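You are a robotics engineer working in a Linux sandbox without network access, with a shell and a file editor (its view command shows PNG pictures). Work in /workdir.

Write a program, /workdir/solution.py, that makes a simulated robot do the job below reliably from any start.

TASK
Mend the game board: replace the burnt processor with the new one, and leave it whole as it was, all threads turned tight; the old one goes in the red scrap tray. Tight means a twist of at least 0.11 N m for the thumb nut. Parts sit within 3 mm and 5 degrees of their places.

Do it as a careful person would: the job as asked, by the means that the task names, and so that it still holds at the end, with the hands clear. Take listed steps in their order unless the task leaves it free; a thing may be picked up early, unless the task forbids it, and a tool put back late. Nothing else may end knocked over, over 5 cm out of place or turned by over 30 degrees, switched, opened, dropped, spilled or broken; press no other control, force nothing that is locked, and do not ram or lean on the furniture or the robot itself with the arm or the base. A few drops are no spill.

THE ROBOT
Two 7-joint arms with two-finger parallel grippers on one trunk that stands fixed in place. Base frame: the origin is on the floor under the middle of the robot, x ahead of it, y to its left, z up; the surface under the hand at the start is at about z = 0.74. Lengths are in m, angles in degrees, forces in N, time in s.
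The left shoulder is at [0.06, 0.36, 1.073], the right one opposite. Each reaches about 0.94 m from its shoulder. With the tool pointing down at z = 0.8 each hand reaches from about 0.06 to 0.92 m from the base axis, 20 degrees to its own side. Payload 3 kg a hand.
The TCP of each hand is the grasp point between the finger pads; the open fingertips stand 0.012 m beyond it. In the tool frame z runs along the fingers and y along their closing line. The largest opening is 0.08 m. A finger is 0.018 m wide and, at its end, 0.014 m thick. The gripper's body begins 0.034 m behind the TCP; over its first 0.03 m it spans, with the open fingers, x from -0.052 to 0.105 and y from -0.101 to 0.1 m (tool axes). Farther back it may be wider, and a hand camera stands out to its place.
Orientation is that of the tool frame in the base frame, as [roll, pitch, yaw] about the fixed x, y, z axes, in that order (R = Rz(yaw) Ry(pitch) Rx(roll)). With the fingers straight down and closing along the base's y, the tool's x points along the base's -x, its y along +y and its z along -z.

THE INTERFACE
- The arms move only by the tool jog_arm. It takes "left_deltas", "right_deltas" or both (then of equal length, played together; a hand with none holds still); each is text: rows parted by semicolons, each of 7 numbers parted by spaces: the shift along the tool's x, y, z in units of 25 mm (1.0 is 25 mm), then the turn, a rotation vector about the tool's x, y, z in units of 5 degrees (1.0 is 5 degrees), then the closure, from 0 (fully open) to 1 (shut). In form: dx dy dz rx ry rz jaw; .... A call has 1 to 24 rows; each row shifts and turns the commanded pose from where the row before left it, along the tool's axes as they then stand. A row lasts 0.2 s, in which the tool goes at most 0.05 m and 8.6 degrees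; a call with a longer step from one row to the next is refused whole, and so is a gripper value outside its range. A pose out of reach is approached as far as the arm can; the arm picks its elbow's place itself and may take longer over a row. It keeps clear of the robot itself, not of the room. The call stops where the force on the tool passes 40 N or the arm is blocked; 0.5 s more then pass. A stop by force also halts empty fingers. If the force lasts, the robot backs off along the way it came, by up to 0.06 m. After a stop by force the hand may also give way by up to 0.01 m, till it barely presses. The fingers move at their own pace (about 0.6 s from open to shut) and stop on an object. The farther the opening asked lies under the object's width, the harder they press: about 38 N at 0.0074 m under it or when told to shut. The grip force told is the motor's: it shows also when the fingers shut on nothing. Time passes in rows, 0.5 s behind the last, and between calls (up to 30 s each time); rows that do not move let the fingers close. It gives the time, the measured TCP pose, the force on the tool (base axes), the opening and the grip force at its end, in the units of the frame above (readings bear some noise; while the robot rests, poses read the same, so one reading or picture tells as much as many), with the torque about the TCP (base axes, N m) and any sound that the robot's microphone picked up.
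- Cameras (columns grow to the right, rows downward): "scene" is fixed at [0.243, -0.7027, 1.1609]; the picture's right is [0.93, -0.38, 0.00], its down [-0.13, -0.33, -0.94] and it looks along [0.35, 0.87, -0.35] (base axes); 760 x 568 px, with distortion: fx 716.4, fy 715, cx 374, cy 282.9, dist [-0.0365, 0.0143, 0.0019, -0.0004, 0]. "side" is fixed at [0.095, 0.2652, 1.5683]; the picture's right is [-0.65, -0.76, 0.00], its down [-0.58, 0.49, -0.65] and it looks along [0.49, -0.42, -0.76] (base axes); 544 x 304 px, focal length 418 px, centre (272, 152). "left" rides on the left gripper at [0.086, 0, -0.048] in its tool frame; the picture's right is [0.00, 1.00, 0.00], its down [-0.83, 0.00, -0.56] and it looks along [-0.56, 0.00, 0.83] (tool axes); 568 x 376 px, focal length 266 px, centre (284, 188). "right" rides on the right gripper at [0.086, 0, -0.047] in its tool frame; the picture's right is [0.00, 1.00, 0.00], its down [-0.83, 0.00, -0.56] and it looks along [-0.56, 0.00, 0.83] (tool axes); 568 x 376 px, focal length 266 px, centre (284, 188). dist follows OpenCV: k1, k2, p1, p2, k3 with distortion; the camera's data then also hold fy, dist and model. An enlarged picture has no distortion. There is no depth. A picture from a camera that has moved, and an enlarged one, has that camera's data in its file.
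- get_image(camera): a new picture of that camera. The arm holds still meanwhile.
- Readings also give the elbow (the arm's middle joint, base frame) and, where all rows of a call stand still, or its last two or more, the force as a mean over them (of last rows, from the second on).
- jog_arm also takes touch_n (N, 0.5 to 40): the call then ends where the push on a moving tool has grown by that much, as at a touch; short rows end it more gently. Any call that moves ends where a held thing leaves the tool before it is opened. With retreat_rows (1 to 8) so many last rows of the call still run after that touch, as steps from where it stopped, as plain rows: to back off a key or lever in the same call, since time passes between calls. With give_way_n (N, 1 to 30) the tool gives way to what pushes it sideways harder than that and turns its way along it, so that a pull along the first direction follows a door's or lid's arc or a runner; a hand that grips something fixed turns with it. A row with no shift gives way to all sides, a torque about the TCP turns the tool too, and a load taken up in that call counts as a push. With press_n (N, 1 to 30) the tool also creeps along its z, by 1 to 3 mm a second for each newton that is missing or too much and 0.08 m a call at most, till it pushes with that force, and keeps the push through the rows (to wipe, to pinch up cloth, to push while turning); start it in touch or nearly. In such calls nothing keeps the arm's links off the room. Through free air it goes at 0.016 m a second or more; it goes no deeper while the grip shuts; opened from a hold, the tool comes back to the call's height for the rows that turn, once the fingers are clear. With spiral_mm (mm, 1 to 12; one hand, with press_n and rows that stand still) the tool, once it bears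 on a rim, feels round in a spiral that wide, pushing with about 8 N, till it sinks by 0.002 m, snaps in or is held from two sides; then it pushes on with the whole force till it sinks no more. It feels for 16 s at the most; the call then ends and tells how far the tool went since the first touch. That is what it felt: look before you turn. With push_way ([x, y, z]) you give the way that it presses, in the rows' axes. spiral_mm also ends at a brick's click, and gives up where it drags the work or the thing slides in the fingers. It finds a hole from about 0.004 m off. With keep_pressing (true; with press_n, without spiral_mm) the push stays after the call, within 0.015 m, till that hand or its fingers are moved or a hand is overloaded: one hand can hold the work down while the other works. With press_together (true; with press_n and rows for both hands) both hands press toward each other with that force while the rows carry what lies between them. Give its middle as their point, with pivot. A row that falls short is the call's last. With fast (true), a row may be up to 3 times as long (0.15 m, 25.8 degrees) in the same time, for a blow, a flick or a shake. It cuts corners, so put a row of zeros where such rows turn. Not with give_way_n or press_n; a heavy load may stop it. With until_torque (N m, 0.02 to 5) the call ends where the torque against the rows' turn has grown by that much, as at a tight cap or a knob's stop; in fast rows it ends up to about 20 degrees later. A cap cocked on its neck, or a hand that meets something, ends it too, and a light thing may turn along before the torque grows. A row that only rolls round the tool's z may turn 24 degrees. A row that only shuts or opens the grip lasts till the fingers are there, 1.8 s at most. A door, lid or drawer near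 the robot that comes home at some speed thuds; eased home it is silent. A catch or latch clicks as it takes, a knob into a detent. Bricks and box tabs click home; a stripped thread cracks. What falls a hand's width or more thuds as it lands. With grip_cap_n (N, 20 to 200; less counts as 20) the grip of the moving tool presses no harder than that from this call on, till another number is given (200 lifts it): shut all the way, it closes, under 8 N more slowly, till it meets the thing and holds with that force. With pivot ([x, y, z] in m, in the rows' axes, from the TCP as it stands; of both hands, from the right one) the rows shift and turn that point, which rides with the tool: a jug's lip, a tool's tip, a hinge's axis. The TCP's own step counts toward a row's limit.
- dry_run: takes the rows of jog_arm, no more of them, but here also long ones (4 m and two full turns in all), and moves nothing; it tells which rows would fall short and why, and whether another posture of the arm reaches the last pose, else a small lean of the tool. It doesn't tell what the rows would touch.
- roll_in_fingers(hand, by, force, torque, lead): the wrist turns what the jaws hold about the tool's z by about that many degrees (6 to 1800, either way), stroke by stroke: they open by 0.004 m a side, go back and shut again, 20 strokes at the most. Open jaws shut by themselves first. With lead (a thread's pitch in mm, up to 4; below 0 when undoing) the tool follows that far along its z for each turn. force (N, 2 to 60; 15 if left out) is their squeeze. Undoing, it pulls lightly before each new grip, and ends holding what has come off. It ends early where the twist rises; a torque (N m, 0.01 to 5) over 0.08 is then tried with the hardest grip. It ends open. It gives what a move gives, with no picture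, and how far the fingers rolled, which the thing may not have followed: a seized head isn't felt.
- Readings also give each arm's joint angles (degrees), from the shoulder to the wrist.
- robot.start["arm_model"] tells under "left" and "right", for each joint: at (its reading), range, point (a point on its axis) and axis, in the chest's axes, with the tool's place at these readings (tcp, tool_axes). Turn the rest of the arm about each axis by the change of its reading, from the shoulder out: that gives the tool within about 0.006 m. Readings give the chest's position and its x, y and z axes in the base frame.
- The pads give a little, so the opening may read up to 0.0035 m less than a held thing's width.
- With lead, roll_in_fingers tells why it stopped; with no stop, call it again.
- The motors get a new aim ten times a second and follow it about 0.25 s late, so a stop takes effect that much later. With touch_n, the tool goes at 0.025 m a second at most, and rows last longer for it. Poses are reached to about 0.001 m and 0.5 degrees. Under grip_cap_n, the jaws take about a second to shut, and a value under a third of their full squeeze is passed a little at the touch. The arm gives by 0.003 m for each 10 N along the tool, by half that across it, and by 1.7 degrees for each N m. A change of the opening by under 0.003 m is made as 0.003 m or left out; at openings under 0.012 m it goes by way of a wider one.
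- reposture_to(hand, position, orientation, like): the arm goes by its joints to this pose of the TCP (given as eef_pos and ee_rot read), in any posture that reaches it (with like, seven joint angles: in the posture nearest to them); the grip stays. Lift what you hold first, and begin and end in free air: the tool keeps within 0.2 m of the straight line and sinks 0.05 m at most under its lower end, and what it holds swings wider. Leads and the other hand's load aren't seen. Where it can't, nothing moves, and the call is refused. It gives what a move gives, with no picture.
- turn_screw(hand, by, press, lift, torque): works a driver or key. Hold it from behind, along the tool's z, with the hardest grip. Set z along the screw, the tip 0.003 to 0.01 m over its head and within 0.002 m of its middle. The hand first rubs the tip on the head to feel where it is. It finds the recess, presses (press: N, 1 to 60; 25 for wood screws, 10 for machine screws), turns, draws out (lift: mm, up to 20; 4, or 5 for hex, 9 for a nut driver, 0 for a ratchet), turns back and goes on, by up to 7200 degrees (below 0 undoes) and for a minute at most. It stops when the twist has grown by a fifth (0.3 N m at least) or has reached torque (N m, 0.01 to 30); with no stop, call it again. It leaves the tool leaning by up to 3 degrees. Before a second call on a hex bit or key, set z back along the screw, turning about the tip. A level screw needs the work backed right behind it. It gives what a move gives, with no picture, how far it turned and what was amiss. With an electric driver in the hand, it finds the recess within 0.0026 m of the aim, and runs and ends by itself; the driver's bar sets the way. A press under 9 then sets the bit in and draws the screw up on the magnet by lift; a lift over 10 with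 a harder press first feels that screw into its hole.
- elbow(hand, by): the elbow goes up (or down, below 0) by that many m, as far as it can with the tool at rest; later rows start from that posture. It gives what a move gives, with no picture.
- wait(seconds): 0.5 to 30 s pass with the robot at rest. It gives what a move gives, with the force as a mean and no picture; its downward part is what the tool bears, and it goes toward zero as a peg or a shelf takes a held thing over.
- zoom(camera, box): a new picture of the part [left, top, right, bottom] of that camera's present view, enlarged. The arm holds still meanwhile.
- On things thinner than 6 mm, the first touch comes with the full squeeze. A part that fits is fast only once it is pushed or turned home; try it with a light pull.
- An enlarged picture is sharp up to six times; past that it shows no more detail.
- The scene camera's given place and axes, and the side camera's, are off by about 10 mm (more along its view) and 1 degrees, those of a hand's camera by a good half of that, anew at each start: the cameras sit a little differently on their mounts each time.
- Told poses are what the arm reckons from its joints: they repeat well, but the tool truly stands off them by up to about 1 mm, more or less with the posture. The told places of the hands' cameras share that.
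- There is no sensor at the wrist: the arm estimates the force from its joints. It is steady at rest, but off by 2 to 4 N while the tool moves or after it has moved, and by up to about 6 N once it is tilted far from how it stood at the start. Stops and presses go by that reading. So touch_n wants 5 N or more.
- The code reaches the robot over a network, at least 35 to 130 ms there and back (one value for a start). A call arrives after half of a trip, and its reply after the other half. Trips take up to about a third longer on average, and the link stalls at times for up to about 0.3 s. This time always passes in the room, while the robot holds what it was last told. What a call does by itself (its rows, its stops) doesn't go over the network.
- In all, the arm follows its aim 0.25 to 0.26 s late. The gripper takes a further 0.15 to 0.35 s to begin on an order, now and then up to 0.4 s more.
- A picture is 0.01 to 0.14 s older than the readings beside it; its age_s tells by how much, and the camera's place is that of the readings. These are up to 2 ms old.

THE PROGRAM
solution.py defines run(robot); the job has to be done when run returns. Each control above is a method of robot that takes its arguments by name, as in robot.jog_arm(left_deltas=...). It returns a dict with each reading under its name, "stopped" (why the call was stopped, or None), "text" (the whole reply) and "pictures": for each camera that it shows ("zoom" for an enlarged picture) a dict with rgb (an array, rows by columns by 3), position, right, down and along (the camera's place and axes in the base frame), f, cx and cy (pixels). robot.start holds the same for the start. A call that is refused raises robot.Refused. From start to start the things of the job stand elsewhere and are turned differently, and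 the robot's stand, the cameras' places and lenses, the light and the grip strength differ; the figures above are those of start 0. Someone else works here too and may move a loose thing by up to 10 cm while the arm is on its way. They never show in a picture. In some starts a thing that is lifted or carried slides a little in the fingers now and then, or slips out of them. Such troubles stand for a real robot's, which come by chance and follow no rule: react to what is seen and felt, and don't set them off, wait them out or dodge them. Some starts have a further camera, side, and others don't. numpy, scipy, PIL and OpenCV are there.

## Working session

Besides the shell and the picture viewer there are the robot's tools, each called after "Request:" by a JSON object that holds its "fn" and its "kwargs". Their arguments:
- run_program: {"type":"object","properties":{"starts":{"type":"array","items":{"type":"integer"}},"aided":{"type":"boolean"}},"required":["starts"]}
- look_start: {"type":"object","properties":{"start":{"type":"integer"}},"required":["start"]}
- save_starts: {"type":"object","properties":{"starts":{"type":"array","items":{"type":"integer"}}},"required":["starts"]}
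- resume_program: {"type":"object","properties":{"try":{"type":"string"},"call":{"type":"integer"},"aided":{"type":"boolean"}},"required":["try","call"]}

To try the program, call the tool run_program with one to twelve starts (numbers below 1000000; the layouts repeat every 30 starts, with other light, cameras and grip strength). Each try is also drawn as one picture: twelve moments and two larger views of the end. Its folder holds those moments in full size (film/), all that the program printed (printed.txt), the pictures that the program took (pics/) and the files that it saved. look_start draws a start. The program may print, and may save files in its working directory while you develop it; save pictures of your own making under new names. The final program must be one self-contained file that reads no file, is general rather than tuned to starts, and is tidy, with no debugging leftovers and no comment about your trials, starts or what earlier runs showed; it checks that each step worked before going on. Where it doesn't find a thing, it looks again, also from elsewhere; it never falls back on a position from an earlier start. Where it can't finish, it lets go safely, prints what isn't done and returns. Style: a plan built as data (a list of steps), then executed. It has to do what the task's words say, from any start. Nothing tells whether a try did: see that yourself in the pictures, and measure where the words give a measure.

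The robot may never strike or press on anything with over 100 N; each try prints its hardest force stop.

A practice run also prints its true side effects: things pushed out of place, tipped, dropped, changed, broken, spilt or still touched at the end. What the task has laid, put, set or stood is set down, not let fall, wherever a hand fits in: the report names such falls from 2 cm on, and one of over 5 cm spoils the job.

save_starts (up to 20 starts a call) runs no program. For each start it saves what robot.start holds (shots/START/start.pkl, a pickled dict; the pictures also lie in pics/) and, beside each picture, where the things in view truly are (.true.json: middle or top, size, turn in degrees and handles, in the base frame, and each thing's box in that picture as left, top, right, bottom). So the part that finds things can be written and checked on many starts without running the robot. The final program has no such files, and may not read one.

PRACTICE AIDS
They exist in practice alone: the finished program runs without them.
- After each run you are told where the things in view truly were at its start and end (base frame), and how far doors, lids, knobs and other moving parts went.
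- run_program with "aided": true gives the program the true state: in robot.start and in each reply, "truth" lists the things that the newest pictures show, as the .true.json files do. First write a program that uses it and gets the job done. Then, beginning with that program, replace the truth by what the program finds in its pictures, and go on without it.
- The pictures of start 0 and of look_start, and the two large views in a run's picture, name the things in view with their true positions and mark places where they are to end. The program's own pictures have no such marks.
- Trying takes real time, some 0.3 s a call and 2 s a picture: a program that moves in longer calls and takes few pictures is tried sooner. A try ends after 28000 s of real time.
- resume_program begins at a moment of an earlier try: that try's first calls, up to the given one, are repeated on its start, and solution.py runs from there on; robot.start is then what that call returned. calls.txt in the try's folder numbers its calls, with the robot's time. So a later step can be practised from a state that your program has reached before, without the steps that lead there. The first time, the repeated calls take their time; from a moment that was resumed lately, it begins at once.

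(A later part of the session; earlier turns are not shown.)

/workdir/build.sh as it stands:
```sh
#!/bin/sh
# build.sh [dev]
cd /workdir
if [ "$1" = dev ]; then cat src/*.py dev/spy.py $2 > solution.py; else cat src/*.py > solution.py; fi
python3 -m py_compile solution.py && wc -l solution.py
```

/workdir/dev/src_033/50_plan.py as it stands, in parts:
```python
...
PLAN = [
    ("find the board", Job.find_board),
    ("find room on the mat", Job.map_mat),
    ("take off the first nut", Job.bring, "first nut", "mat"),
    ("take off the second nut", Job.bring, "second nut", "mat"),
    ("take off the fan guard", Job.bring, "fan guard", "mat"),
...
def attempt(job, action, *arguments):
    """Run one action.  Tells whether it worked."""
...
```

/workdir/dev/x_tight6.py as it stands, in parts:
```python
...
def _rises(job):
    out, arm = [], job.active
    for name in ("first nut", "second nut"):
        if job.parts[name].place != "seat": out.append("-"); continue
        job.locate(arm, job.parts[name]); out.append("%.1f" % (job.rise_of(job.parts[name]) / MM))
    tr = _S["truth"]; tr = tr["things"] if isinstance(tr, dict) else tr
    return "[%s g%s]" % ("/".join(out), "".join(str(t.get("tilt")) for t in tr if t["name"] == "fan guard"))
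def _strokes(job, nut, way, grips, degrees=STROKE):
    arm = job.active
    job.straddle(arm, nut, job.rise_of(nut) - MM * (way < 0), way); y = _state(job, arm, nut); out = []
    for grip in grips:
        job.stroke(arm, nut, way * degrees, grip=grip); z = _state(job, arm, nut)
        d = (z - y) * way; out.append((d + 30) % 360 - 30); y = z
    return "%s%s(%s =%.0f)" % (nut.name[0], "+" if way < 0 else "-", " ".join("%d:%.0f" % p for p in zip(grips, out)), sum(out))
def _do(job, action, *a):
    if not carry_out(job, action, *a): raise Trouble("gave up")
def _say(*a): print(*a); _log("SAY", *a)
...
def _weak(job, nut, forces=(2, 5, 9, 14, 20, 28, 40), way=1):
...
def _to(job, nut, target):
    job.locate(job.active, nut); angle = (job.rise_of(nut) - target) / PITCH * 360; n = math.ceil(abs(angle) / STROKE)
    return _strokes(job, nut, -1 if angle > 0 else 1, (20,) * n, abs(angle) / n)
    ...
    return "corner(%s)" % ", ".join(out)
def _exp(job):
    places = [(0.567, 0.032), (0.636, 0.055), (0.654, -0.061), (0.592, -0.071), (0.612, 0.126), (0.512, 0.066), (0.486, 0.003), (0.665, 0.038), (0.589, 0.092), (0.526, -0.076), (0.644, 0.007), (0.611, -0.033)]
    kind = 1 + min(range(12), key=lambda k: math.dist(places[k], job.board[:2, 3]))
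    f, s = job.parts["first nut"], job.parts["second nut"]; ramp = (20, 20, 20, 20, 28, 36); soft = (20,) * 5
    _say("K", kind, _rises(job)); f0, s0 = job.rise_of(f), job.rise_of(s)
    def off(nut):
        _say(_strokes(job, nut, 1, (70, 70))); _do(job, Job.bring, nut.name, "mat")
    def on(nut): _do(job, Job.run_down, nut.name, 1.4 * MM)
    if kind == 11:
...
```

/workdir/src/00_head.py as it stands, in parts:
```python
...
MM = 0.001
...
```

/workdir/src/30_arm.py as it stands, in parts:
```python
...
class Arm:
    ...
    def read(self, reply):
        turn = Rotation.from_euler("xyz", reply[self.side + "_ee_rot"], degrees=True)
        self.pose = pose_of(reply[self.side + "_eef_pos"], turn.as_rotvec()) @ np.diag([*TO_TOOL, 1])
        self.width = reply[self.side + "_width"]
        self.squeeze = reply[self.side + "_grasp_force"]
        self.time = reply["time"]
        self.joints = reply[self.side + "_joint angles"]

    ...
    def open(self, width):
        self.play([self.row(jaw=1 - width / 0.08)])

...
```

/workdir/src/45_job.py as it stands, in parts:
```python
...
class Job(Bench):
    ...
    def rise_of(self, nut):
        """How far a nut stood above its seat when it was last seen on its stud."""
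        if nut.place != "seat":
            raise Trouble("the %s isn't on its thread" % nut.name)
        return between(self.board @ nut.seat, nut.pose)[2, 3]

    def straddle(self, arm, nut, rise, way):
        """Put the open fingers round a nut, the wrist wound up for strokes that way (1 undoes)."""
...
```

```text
truly, parts that move: brown mailer right inner wall turns from 90 (shut) to 0 (open) degrees: 0 at the start, 0 to 0 on the way, 0 at the end; brown mailer right wall top turns from 90 (shut) to 0 (open) degrees: 0 at the start, 0 to 0 on the way, 0 at the end; brown mailer right back ear turns from 90 (shut) to 0 (open) degrees: 0 at the start, 0 to 0 on the way, 0 at the end
K 7 [0.1/0.0 g0]
[1.9/1.1 g0]
s+(20:251 20:267 20:13 20:-1 =530) [1.9/0.0 g0] f+(20:258 20:269 20:270 20:74 =871) [0.3/0.0 g0]
The board is mended.
sim time 583, calls 328

start 5: the program ran to its end; ended at 768 s after 482 calls; force stops 0; side effects: none; picture: runs/038_start5/film.png
truly, at the start (base frame, m): game board middle [0.664, 0.017, 0.776], turned -93.0 degrees; heat sink middle [0.665, 0.037, 0.775], turned -93.0 degrees; cooling fan middle [0.665, 0.037, 0.792], turned -93.0 degrees; fan guard middle [0.665, 0.038, 0.803], turned -93.0 degrees; new processor middle [0.648, -0.214, 0.756], turned -69.0 degrees; thumb nut middle [0.646, 0.058, 0.811], turned -93.0 degrees; thumb nut middle [0.684, 0.016, 0.811], turned -93.0 degrees; game scrap top [0.665, 0.313, 0.744], turned -91.0 degrees; pink spares tray middle [0.648, -0.214, 0.755], turned -69.0 degrees; red scrap tray middle [0.665, 0.313, 0.755], turned -91.0 degrees; orange t-shirt middle [0.699, -0.43, 0.77], its own corners (two of the hem, then the upper outer ends) [[0.621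, -0.409, 0.742], [0.688, -0.459, 0.745], [0.686, -0.515, 0.741], [0.643, -0.341, 0.741]], the middle of its top edge [0.796, -0.455, 0.749], 18% lying open
truly, at the end (base frame, m): game board middle [0.664, 0.019, 0.776], turned -93.0 degrees; heat sink middle [0.665, 0.039, 0.775], turned -93.0 degrees; cooling fan middle [0.665, 0.039, 0.792], turned -93.0 degrees; fan guard middle [0.504, -0.033, 0.743], turned -93.0 degrees; new processor middle [0.664, 0.039, 0.761], turned -93.0 degrees; thumb nut middle [0.646, 0.06, 0.811], turned -9.0 degrees; thumb nut middle [0.684, 0.018, 0.811], turned -22.0 degrees; burnt processor middle [0.668, 0.314, 0.748], turned -90.0 degrees; game scrap top [0.665, 0.313, 0.744], turned -91.0 degrees; orange t-shirt middle [0.699, -0.43, 0.77], its own corners (two of the hem, then the upper outer ends) [[0.621, -0.409, 0.742], [0.688, -0.459, 0.745], [0.686, -0.515, 0.741], [0.643, -0.341, 0.741]], the middle of its top edge [0.796, -0.455, 0.749], 18% lying open; yellow cloth middle [0.689, 0.587, 0.756], its own corners [[0.665, 0.655, 0.741], [0.614, 0.572, 0.741], [0.744, 0.467, 0.741], [0.784, 0.645, 0.741]], 34% lying open; red scrap tray middle [0.665, 0.313, 0.755], turned -91.0 degrees; teal handheld middle [0.62, 0.76, 0.749], turned 0.0 degrees; pink spares tray middle [0.648, -0.214, 0.755], turned -69.0 degrees; brown mailer right inner wall middle [0.476, 0.82, 0.741], turned to 0.0 degrees (shut 90.0, open 0.0)
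truly, parts that move: brown mailer right inner wall turns from 90 (shut) to 0 (open) degrees: 0 at the start, 0 to 0 on the way, 0 at the end
K 8 [-0.0/-0.0 g0]
[1.7/1.7 g0]
s+(20:267 20:265 20:265 20:64 =861) [1.9/0.0 g0] f+(20:267 20:266 20:261 20:99 =893) [0.0/0.2 g0]
The board is mended.
sim time 768, calls 482

start 7: the program ran to its end; ended at 813 s after 527 calls; force stops 0; side effects: none; picture: runs/038_start7/film.png
truly, at the start (base frame, m): game board middle [0.592, 0.072, 0.776], turned -81.0 degrees; heat sink middle [0.589, 0.092, 0.775], turned -81.0 degrees; cooling fan middle [0.589, 0.092, 0.792], turned -81.0 degrees; fan guard middle [0.589, 0.092, 0.803], turned -81.0 degrees; new processor middle [0.555, -0.31, 0.756], turned -120.0 degrees; thumb nut middle [0.566, 0.108, 0.811], turned -81.0 degrees; thumb nut middle [0.612, 0.075, 0.811], turned -81.0 degrees; burnt processor middle [0.589, 0.092, 0.761], turned -81.0 degrees; game scrap top [0.541, 0.271, 0.744], turned -79.0 degrees; red scrap tray middle [0.541, 0.271, 0.755], turned -79.0 degrees; yellow cloth middle [0.589, 0.487, 0.756], its own corners [[0.565, 0.555, 0.741], [0.514, 0.472, 0.741], [0.644, 0.367, 0.741], [0.684, 0.545, 0.741]], 34% lying open; pink spares tray middle [0.555, -0.31, 0.755], turned -120.0 degrees; game board leaflet middle [0.801, -0.044, 0.873], turned -90.0 degrees
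truly, at the end (base frame, m): game board middle [0.591, 0.072, 0.776], turned -82.0 degrees; heat sink middle [0.588, 0.093, 0.775], turned -82.0 degrees; cooling fan middle [0.589, 0.092, 0.792], turned -82.0 degrees; fan guard middle [0.589, 0.092, 0.802], turned -82.0 degrees; new processor middle [0.588, 0.092, 0.761], turned -82.0 degrees; thumb nut middle [0.566, 0.109, 0.811], turned -123.0 degrees; thumb nut middle [0.611, 0.075, 0.811], turned 11.0 degrees; burnt processor middle [0.37, 0.021, 0.744], turned -81.0 degrees; game scrap top [0.541, 0.271, 0.744], turned -79.0 degrees; orange t-shirt middle [0.599, -0.53, 0.77], its own corners (two of the hem, then the upper outer ends) [[0.521, -0.509, 0.742], [0.588, -0.559, 0.745], [0.586, -0.615, 0.741], [0.543, -0.441, 0.741]], the middle of its top edge [0.696, -0.555, 0.749], 18% lying open; yellow cloth middle [0.589, 0.487, 0.756], its own corners [[0.565, 0.555, 0.741], [0.514, 0.472, 0.741], [0.644, 0.367, 0.741], [0.684, 0.545, 0.741]], 34% lying open; teal handheld middle [0.52, 0.66, 0.749], turned 0.0 degrees; pink spares tray middle [0.555, -0.31, 0.755], turned -120.0 degrees; red scrap tray middle [0.541, 0.271, 0.755], turned -79.0 degrees; brown mailer right inner wall middle [0.376, 0.719, 0.741], turned to 0.0 degrees (shut 90.0, open 0.0); brown mailer right lid wing middle [0.547, 0.804, 0.741], turned to 0.0 degrees (shut 90.0, open 0.0)
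truly, parts that move: brown mailer right inner wall turns from 90 (shut) to 0 (open) degrees: 0 at the start, 0 to 0 on the way, 0 at the end; brown mailer right lid wing turns from 90 (shut) to 0 (open) degrees: 0 at the start, 0 to 0 on the way, 0 at the end; brown mailer right back ear turns from 90 (shut) to 0 (open) degrees: 0 at the start, 0 to 0 on the way, 0 at the end
K 9 [-0.2/-0.1 g0]
  trouble: the fan guard slipped out of the hand
[1.5/1.6 g0]
s+(20:270 20:271 20:269 20:230 28:37 36:23 =1100) [1.5/-0.4 g1] f+(20:269 20:271 20:261 20:71 28:0 36:0 =872) [-0.2/-0.4 g0]
The board is mended.
sim time 813, calls 527

start 11: the program ran to its end; ended at 1203 s after 727 calls; force stops 0; side effects: none; picture: runs/038_start11/film.png
truly, at the start (base frame, m): game board middle [0.52, -0.096, 0.776], turned -105.0 degrees; heat sink middle [0.526, -0.077, 0.775], turned -105.0 degrees; cooling fan middle [0.526, -0.077, 0.792], turned -105.0 degrees; fan guard middle [0.526, -0.076, 0.803], turned -105.0 degrees; new processor middle [0.608, -0.37, 0.756], turned -97.0 degrees; thumb nut middle [0.512, -0.052, 0.811], turned -105.0 degrees; thumb nut middle [0.54, -0.101, 0.811], turned -105.0 degrees; game scrap top [0.593, 0.203, 0.744], turned -82.0 degrees; red scrap tray middle [0.593, 0.203, 0.755], turned -82.0 degrees; pink spares tray middle [0.608, -0.37, 0.755], turned -97.0 degrees; yellow cloth middle [0.639, 0.387, 0.756], its own corners [[0.615, 0.455, 0.741], [0.564, 0.372, 0.741], [0.694, 0.267, 0.741], [0.734, 0.445, 0.741]], 34% lying open; game board leaflet middle [0.832, -0.185, 0.873], turned -75.0 degrees; orange t-shirt middle [0.649, -0.63, 0.77], its own corners (two of the hem, then the upper outer ends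) [[0.571, -0.609, 0.742], [0.638, -0.659, 0.745], [0.636, -0.715, 0.741], [0.593, -0.541, 0.741]], the middle of its top edge [0.746, -0.655, 0.749], 18% lying open
truly, at the end (base frame, m): game board middle [0.52, -0.097, 0.776], turned -108.0 degrees; heat sink middle [0.526, -0.079, 0.775], turned -108.0 degrees; cooling fan middle [0.526, -0.078, 0.792], turned -107.0 degrees; fan guard middle [0.526, -0.079, 0.802], turned -108.0 degrees; new processor middle [0.526, -0.078, 0.761], turned -108.0 degrees; thumb nut middle [0.513, -0.053, 0.811], turned 113.0 degrees; thumb nut middle [0.539, -0.104, 0.811], turned -37.0 degrees; burnt processor middle [0.596, 0.205, 0.748], turned -84.0 degrees; game scrap top [0.593, 0.203, 0.744], turned -82.0 degrees; teal handheld middle [0.57, 0.56, 0.749], turned 0.0 degrees; orange t-shirt middle [0.649, -0.63, 0.77], its own corners (two of the hem, then the upper outer ends) [[0.571, -0.609, 0.742], [0.638, -0.659, 0.745], [0.636, -0.715, 0.741], [0.593, -0.541, 0.741]], the middle of its top edge [0.746, -0.655, 0.749], 18% lying open; yellow cloth middle [0.639, 0.387, 0.756], its own corners [[0.615, 0.455, 0.741], [0.564, 0.372, 0.741], [0.694, 0.267, 0.741], [0.734, 0.445, 0.741]], 34% lying open; pink spares tray middle [0.608, -0.37, 0.755], turned -97.0 degrees; brown mailer right inner wall middle [0.426, 0.62, 0.741], turned to 0.0 degrees (shut 90.0, open 0.0); brown mailer right lid wing middle [0.597, 0.704, 0.741], turned to 0.0 degrees (shut 90.0, open 0.0); brown mailer right back ear middle [0.51, 0.693, 0.741], turned to 0.0 degrees (shut 90.0, open 0.0)
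truly, parts that move: brown mailer right inner wall turns from 90 (shut) to 0 (open) degrees: 0 at the start, 0 to 0 on the way, 0 at the end; brown mailer right lid wing turns from 90 (shut) to 0 (open) degrees: 0 at the start, 0 to 0 on the way, 0 at the end; brown mailer right back ear turns from 90 (shut) to 0 (open) degrees: 0 at the start, 0 to 0 on the way, 0 at the end; brown mailer right outer wall turns from 90 (shut) to 0 (open) degrees: -0 at the start, -0 to -0 on the way, -0 at the end; brown mailer lid turns from 90 (shut) to 0 (open) degrees: -0 at the start, -0 to -0 on the way, -0 at the end; brown mailer right front ear turns from 90 (shut) to 0 (open) degrees: -0 at the start, -0 to -0 on the way, -0 at the end
K 10 [-0.0/-0.0 g0]
  trouble: the fan slipped out of the hand
[-/0.9 g0]
s+(20:260 20:253 20:191 =704) [-/-0.3 g2]
s-(70:263 70:255 =518)
[1.1/1.0 g0] s+(20:271 20:270 20:150 20:12 28:6 36:27 =736) [1.1/-0.2 g2] f+(20:248 20:210 20:67 20:0 28:1 36:-1 =525) [0.2/-0.3 g0]
The board is mended.
sim time 1203, calls 727

start 12: the program ran to its end; ended at 589 s after 370 calls; force stops 0; side effects: none; picture: runs/038_start12/film.png
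truly, at the start (base frame, m): game board middle [0.646, -0.013, 0.776], turned -86.0 degrees; heat sink middle [0.644, 0.007, 0.775], turned -86.0 degrees; cooling fan middle [0.644, 0.007, 0.792], turned -86.0 degrees; fan guard middle [0.644, 0.007, 0.803], turned -86.0 degrees; new processor middle [0.746, -0.23, 0.756], turned -108.0 degrees; thumb nut middle [0.623, 0.025, 0.811], turned -86.0 degrees; thumb nut middle [0.666, -0.012, 0.811], turned -86.0 degrees; burnt processor middle [0.644, 0.007, 0.761], turned -86.0 degrees; game scrap top [0.752, 0.33, 0.744], turned -98.0 degrees; pink spares tray middle [0.746, -0.23, 0.755], turned -108.0 degrees; orange t-shirt middle [0.799, -0.48, 0.77], its own corners (two of the hem, then the upper outer ends) [[0.721, -0.459, 0.742], [0.788, -0.509, 0.745], [0.786, -0.565, 0.741], [0.743, -0.391, 0.741]], the middle of its top edge [0.896, -0.505, 0.749], 18% lying open; red scrap tray middle [0.752, 0.33, 0.755], turned -98.0 degrees
truly, at the end (base frame, m): game board middle [0.645, -0.013, 0.776], turned -86.0 degrees; heat sink middle [0.645, 0.007, 0.775], turned -86.0 degrees; cooling fan middle [0.644, 0.007, 0.792], turned -86.0 degrees; fan guard middle [0.644, 0.007, 0.803], turned -86.0 degrees; new processor middle [0.746, -0.23, 0.756], turned -108.0 degrees; thumb nut middle [0.504, -0.074, 0.745], turned -64.0 degrees; thumb nut middle [0.544, 0.166, 0.745], turned -153.0 degrees; burnt processor middle [0.644, 0.007, 0.761], turned -86.0 degrees; game scrap top [0.752, 0.33, 0.744], turned -98.0 degrees; orange t-shirt middle [0.799, -0.48, 0.77], its own corners (two of the hem, then the upper outer ends) [[0.721, -0.459, 0.742], [0.788, -0.509, 0.745], [0.786, -0.565, 0.741], [0.743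, -0.391, 0.741]], the middle of its top edge [0.896, -0.505, 0.749], 18% lying open; yellow cloth middle [0.789, 0.537, 0.756], its own corners [[0.765, 0.605, 0.741], [0.714, 0.522, 0.741], [0.844, 0.417, 0.741], [0.884, 0.595, 0.741]], 34% lying open; teal handheld middle [0.72, 0.71, 0.749], turned 0.0 degrees; brown mailer right inner wall middle [0.576, 0.77, 0.741], turned to 0.0 degrees (shut 90.0, open 0.0); red scrap tray middle [0.752, 0.33, 0.755], turned -98.0 degrees; brown mailer right wall top middle [0.576, 0.802, 0.741], turned to 0.0 degrees (shut 90.0, open 0.0); brown mailer right outer wall middle [0.576, 0.835, 0.741], turned to -0.0 degrees (shut 90.0, open 0.0)
truly, parts that move: brown mailer right inner wall turns from 90 (shut) to 0 (open) degrees: 0 at the start, 0 to 0 on the way, 0 at the end; brown mailer right wall top turns from 90 (shut) to 0 (open) degrees: 0 at the start, 0 to 0 on the way, 0 at the end; brown mailer right outer wall turns from 90 (shut) to 0 (open) degrees: -0 at the start, -0 to -0 on the way, -0 at the end; brown mailer right back ear turns from 90 (shut) to 0 (open) degrees: 0 at the start, 0 to 0 on the way, 0 at the end
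K 11 [-0.4/-0.2 g0]
factory f weak(2:15 5:45) f-(28:270 =270) loose f weak(2:46) f+(20:264 20:112 20:0 =376) 20N f weak(2:15 5:46) f+(20:61 36:0 =61) 36N f weak(2:14 5:47) [-0.2/-0.1 g0]
guard back corner(-1.2/g0 -1.6/g0, -1.4/g1 -2.3/g2, -1.3/g1 -1.7/g1)
The board is mended.
sim time 589, calls 370

start 17: the program ran to its end; ended at 983 s after 611 calls; force stops 0; side effects: none; picture: runs/038_start17/film.png
truly, at the start (base frame, m): game board middle [0.596, -0.047, 0.776], turned -136.0 degrees; heat sink middle [0.61, -0.033, 0.775], turned -136.0 degrees; cooling fan middle [0.61, -0.033, 0.792], turned -136.0 degrees; fan guard middle [0.611, -0.033, 0.803], turned -136.0 degrees; new processor middle [0.604, -0.249, 0.756], turned -92.0 degrees; thumb nut middle [0.611, -0.005, 0.811], turned -136.0 degrees; thumb nut middle [0.61, -0.062, 0.811], turned -136.0 degrees; game scrap top [0.61, 0.274, 0.744], turned -74.0 degrees; pink spares tray middle [0.604, -0.249, 0.755], turned -92.0 degrees; red scrap tray middle [0.61, 0.274, 0.755], turned -74.0 degrees; orange t-shirt middle [0.649, -0.53, 0.77], its own corners (two of the hem, then the upper outer ends) [[0.571, -0.509, 0.742], [0.638, -0.559, 0.745], [0.636, -0.615, 0.741], [0.593, -0.441, 0.741]], the middle of its top edge [0.746, -0.555, 0.749], 18% lying open
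truly, at the end (base frame, m): game board middle [0.595, -0.048, 0.776], turned -136.0 degrees; heat sink middle [0.609, -0.033, 0.775], turned -136.0 degrees; cooling fan middle [0.609, -0.033, 0.792], turned -136.0 degrees; fan guard middle [0.609, -0.034, 0.802], turned -136.0 degrees; new processor middle [0.609, -0.033, 0.761], turned -137.0 degrees; thumb nut middle [0.61, -0.005, 0.811], turned 25.0 degrees; thumb nut middle [0.609, -0.062, 0.811], turned 71.0 degrees; burnt processor middle [0.612, 0.275, 0.748], turned -71.0 degrees; game scrap top [0.61, 0.274, 0.744], turned -74.0 degrees; orange t-shirt middle [0.649, -0.53, 0.77], its own corners (two of the hem, then the upper outer ends) [[0.571, -0.509, 0.742], [0.638, -0.559, 0.745], [0.636, -0.615, 0.741], [0.593, -0.441, 0.741]], the middle of its top edge [0.746, -0.555, 0.749], 18% lying open; yellow cloth middle [0.639, 0.487, 0.756], its own corners [[0.615, 0.555, 0.741], [0.564, 0.472, 0.741], [0.694, 0.367, 0.741], [0.734, 0.545, 0.741]], 34% lying open; teal handheld middle [0.57, 0.66, 0.749], turned 0.0 degrees; red scrap tray middle [0.61, 0.274, 0.755], turned -74.0 degrees; brown mailer right inner wall middle [0.426, 0.72, 0.741], turned to 0.0 degrees (shut 90.0, open 0.0); pink spares tray middle [0.604, -0.249, 0.755], turned -92.0 degrees; brown mailer right wall top middle [0.426, 0.752, 0.741], turned to 0.0 degrees (shut 90.0, open 0.0)
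truly, parts that move: brown mailer right inner wall turns from 90 (shut) to 0 (open) degrees: 0 at the start, 0 to 0 on the way, 0 at the end; brown mailer right wall top turns from 90 (shut) to 0 (open) degrees: 0 at the start, 0 to 0 on the way, 0 at the end; brown mailer right back ear turns from 90 (shut) to 0 (open) degrees: 0 at the start, 0 to 0 on the way, 0 at the end; brown mailer right lid wing turns from 90 (shut) to 0 (open) degrees: 0 at the start, 0 to 0 on the way, 0 at the end; brown mailer right outer wall turns from 90 (shut) to 0 (open) degrees: -0 at the start, -0 to -0 on the way, -0 at the end
K 12 [0.3/0.1 g0]
factory corner(0.1/g0 -0.2/g0, -0.0/g0 -0.6/g2, -0.2/g1 -0.7/g2)
new corner(-0.4/g0 -0.7/g0, -0.5/g1 -1.2/g2, -0.3/g0 -1.0/g1)
[1.3/1.1 g0]
s+(20:273 20:270 20:157 20:5 28:11 36:6 =722) [1.3/-0.2 g2] f+(20:237 20:251 20:13 20:0 28:-1 36:1 =501) [0.4/-0.2 g0]
The board is mended.
sim time 983, calls 611
```

```bash
cd /workdir
python3 - <<'E'
src=open("dev/x_tight6.py").read()
head=src[:src.index("def _exp(job):")]
body='''
def _roll(job, nut, torque):
    arm = job.active; job.straddle(arm, nut, job.rise_of(nut), -1); texts = []
    for _ in range(4):
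        r = job.robot.roll_in_fingers(hand=arm.side, by=1800, lead=0.7, torque=torque); arm.read(r); arm.aim = arm.pose
        texts.append(" ".join(l for l in r["text"].split("\\n") if not l.startswith(("left", "right", "time", "chest")))[-130:])
        if "stopped" in texts[-1]: break
    arm.open(nut.opening)
    return "roll{%s}" % texts[-1]
def _exp(job):
    places = [(0.567, 0.032), (0.636, 0.055), (0.654, -0.061), (0.592, -0.071), (0.486, 0.003), (0.665, 0.038), (0.589, 0.092), (0.644, 0.007)]
    kind = 1 + min(range(8), key=lambda k: math.dist(places[k], job.board[:2, 3]))
    f, s = job.parts["first nut"], job.parts["second nut"]; ramp = (20, 20, 20, 20, 28, 36); hard = (36, 50, 70, 100, 200, 200, 200)
    _say("L", kind, _rises(job)); f0, s0 = job.rise_of(f), job.rise_of(s)
    def on(nut): _do(job, Job.run_down, nut.name, 1.4 * MM)
    names = ["fan guard", "fan", "heat sink"]
    for name in ["first nut", "second nut"] + names: _do(job, Job.bring, name, "mat")
    _do(job, Job.bring, "burnt processor", "scrap")
    for name in ["new processor"] + names[::-1]: _do(job, Job.bring, name, "seat")
    if kind in (6, 7):
        for nut in (f, s):
            _do(job, Job.bring, nut.name, "seat"); _say(_roll(job, nut, 0.14 if kind == 6 else 0.2), _rises(job))
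        return _say(_strokes(job, f, -1, (20, 20, 28, 36)), _strokes(job, s, -1, (20, 20, 28, 36)), _rises(job))
    on(f); on(s); _say(_rises(job))
    if kind in (1, 2):
        _say(_strokes(job, s, -1, ramp), _rises(job), _strokes(job, f, -1, ramp), _rises(job))
    elif kind in (3, 4, 8):
        _say(_to(job, s, s0 + 0.5 * MM), _to(job, f, f0 + 0.5 * MM), _rises(job)); a, b = (f, s) if kind == 3 else (s, f)
        _say(*[_strokes(job, nut, -1, (20,), 45).split()[0][:-0 or None].replace("+(20:", "") for _ in range(10) for nut in (a, b)], _rises(job))
        if kind == 8:
            return _say(_weak(job, f), _weak(job, f), _weak(job, f), _rises(job), _weak(job, s), _rises(job))
        _say(_strokes(job, a, -1, ramp[3:]), _strokes(job, b, -1, ramp[3:]), _rises(job))
    elif kind == 5:
        _say(_strokes(job, s, -1, ramp + hard[1:]), _rises(job), _strokes(job, f, -1, ramp), _rises(job))
    _say(_strokes(job, s, -1, hard), _rises(job), _strokes(job, f, -1, hard), _rises(job), _strokes(job, s, -1, (36, 200)), _rises(job))
PLAN[2:] = [("exp", lambda job: attempt(job, _exp)), PLAN[-1]]
'''
open("dev/x_tight7.py","w").write(head+body)
E
./build.sh dev dev/x_tight7.py; grep -n "SAY\|press_n\|  board (" runs/038_start17/log.txt | grep -B1 -A0 "press_n\|SAY" | cut -c1-170 | sed -n 1,40p
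```

```text
1950 solution.py
122:  44.7   30       board (610.8 -33.7 740.1 y-46.1 t0.0)
130:  44.7   31 SAY K 12 [0.3/0.1 g0]
--
446: 277.8  138   board (609.9 -34.1 739.8 y-45.9 t0.0)
458: 288.4  147   . jog_ r n10 {'press_n': 4} -> [609.8, -34.1, 817.9] w0.0 g40 F[1.1, -1.5, 4.4] M0.12 j7 77 
462: 291.2  149   . jog_ r n10 {'press_n': 12} -> [609.9, -34.2, 817.6] w0.0 g40 F[-1.8, -3.3, 11.0] M0.12 j7 77 
476: 302.0  159   . jog_ r n10 {'press_n': 4} -> [639.2, -34.3, 817.8] w0.0 g40 F[1.2, -2.1, 3.9] M0.35 j7 76 
478: 304.7  161   . jog_ r n10 {'press_n': 12} -> [639.8, -34.6, 817.2] w0.0 g40 F[-2.2, -4.3, 11.6] M0.36 j7 76 
494: 315.0  170   . jog_ r n10 {'press_n': 4} -> [580.2, -33.7, 817.6] w0.0 g40 F[-1.2, -2.0, 4.6] M0.20 j7 79 
499: 317.8  172   . jog_ r n10 {'press_n': 12} -> [580.2, -33.8, 817.1] w0.0 g40 F[-4.2, -3.2, 13.1] M0.03 j7 78 
508: 321.1  175 SAY factory corner(0.1/g0 -0.2/g0, -0.0/g0 -0.6/g2, -0.2/g1 -0.7/g2)
--
1198: 617.5  405   board (609.8 -34.2 740.3 y-45.9 t0.0)
1205: 623.8  409   . jog_ r n10 {'press_n': 4} -> [610.0, -33.9, 817.9] w0.0 g31 F[1.1, 0.8, 4.5] M0.23 j7 76 
1209: 626.6  411   . jog_ r n10 {'press_n': 12} -> [610.3, -33.6, 817.6] w0.0 g31 F[0.8, 0.4, 11.7] M0.23 j7 76 
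1223: 635.0  418   . jog_ r n10 {'press_n': 4} -> [640.5, -34.7, 817.8] w0.0 g32 F[0.2, -1.0, 4.0] M0.13 j7 74 
1229: 637.8  420   . jog_ r n10 {'press_n': 12} -> [641.0, -34.8, 817.1] w0.0 g32 F[0.8, -1.2, 10.5] M0.14 j7 74 
1248: 649.7  431   . jog_ r n10 {'press_n': 4} -> [580.5, -33.8, 818.0] w0.0 g31 F[0.9, 0.0, 4.7] M0.03 j7 77 
1254: 652.5  433   . jog_ r n10 {'press_n': 12} -> [581.0, -33.2, 817.3] w0.0 g32 F[-2.6, -0.9, 12.2] M-0.09 j7 78 
1264: 656.1  436 SAY new corner(-0.4/g0 -0.7/g0, -0.5/g1 -1.2/g2, -0.3/g0 -1.0/g1)
--
1628: 863.6  554       board (609.5 -33.7 740.2 y-45.9 t0.0)
1636: 863.6  555 SAY [1.3/1.1 g0]
--
1787: 977.2  608       board (609.3 -33.5 740.3 y-46.0 t0.0)
1795: 977.2  609 SAY s+(20:273 20:270 20:157 20:5 28:11 36:6 =722) [1.3/-0.2 g2] f+(20:237 20:251 20:13 20:0 28:-1 36:1 =501) [0.4/-0.2 g0]
```

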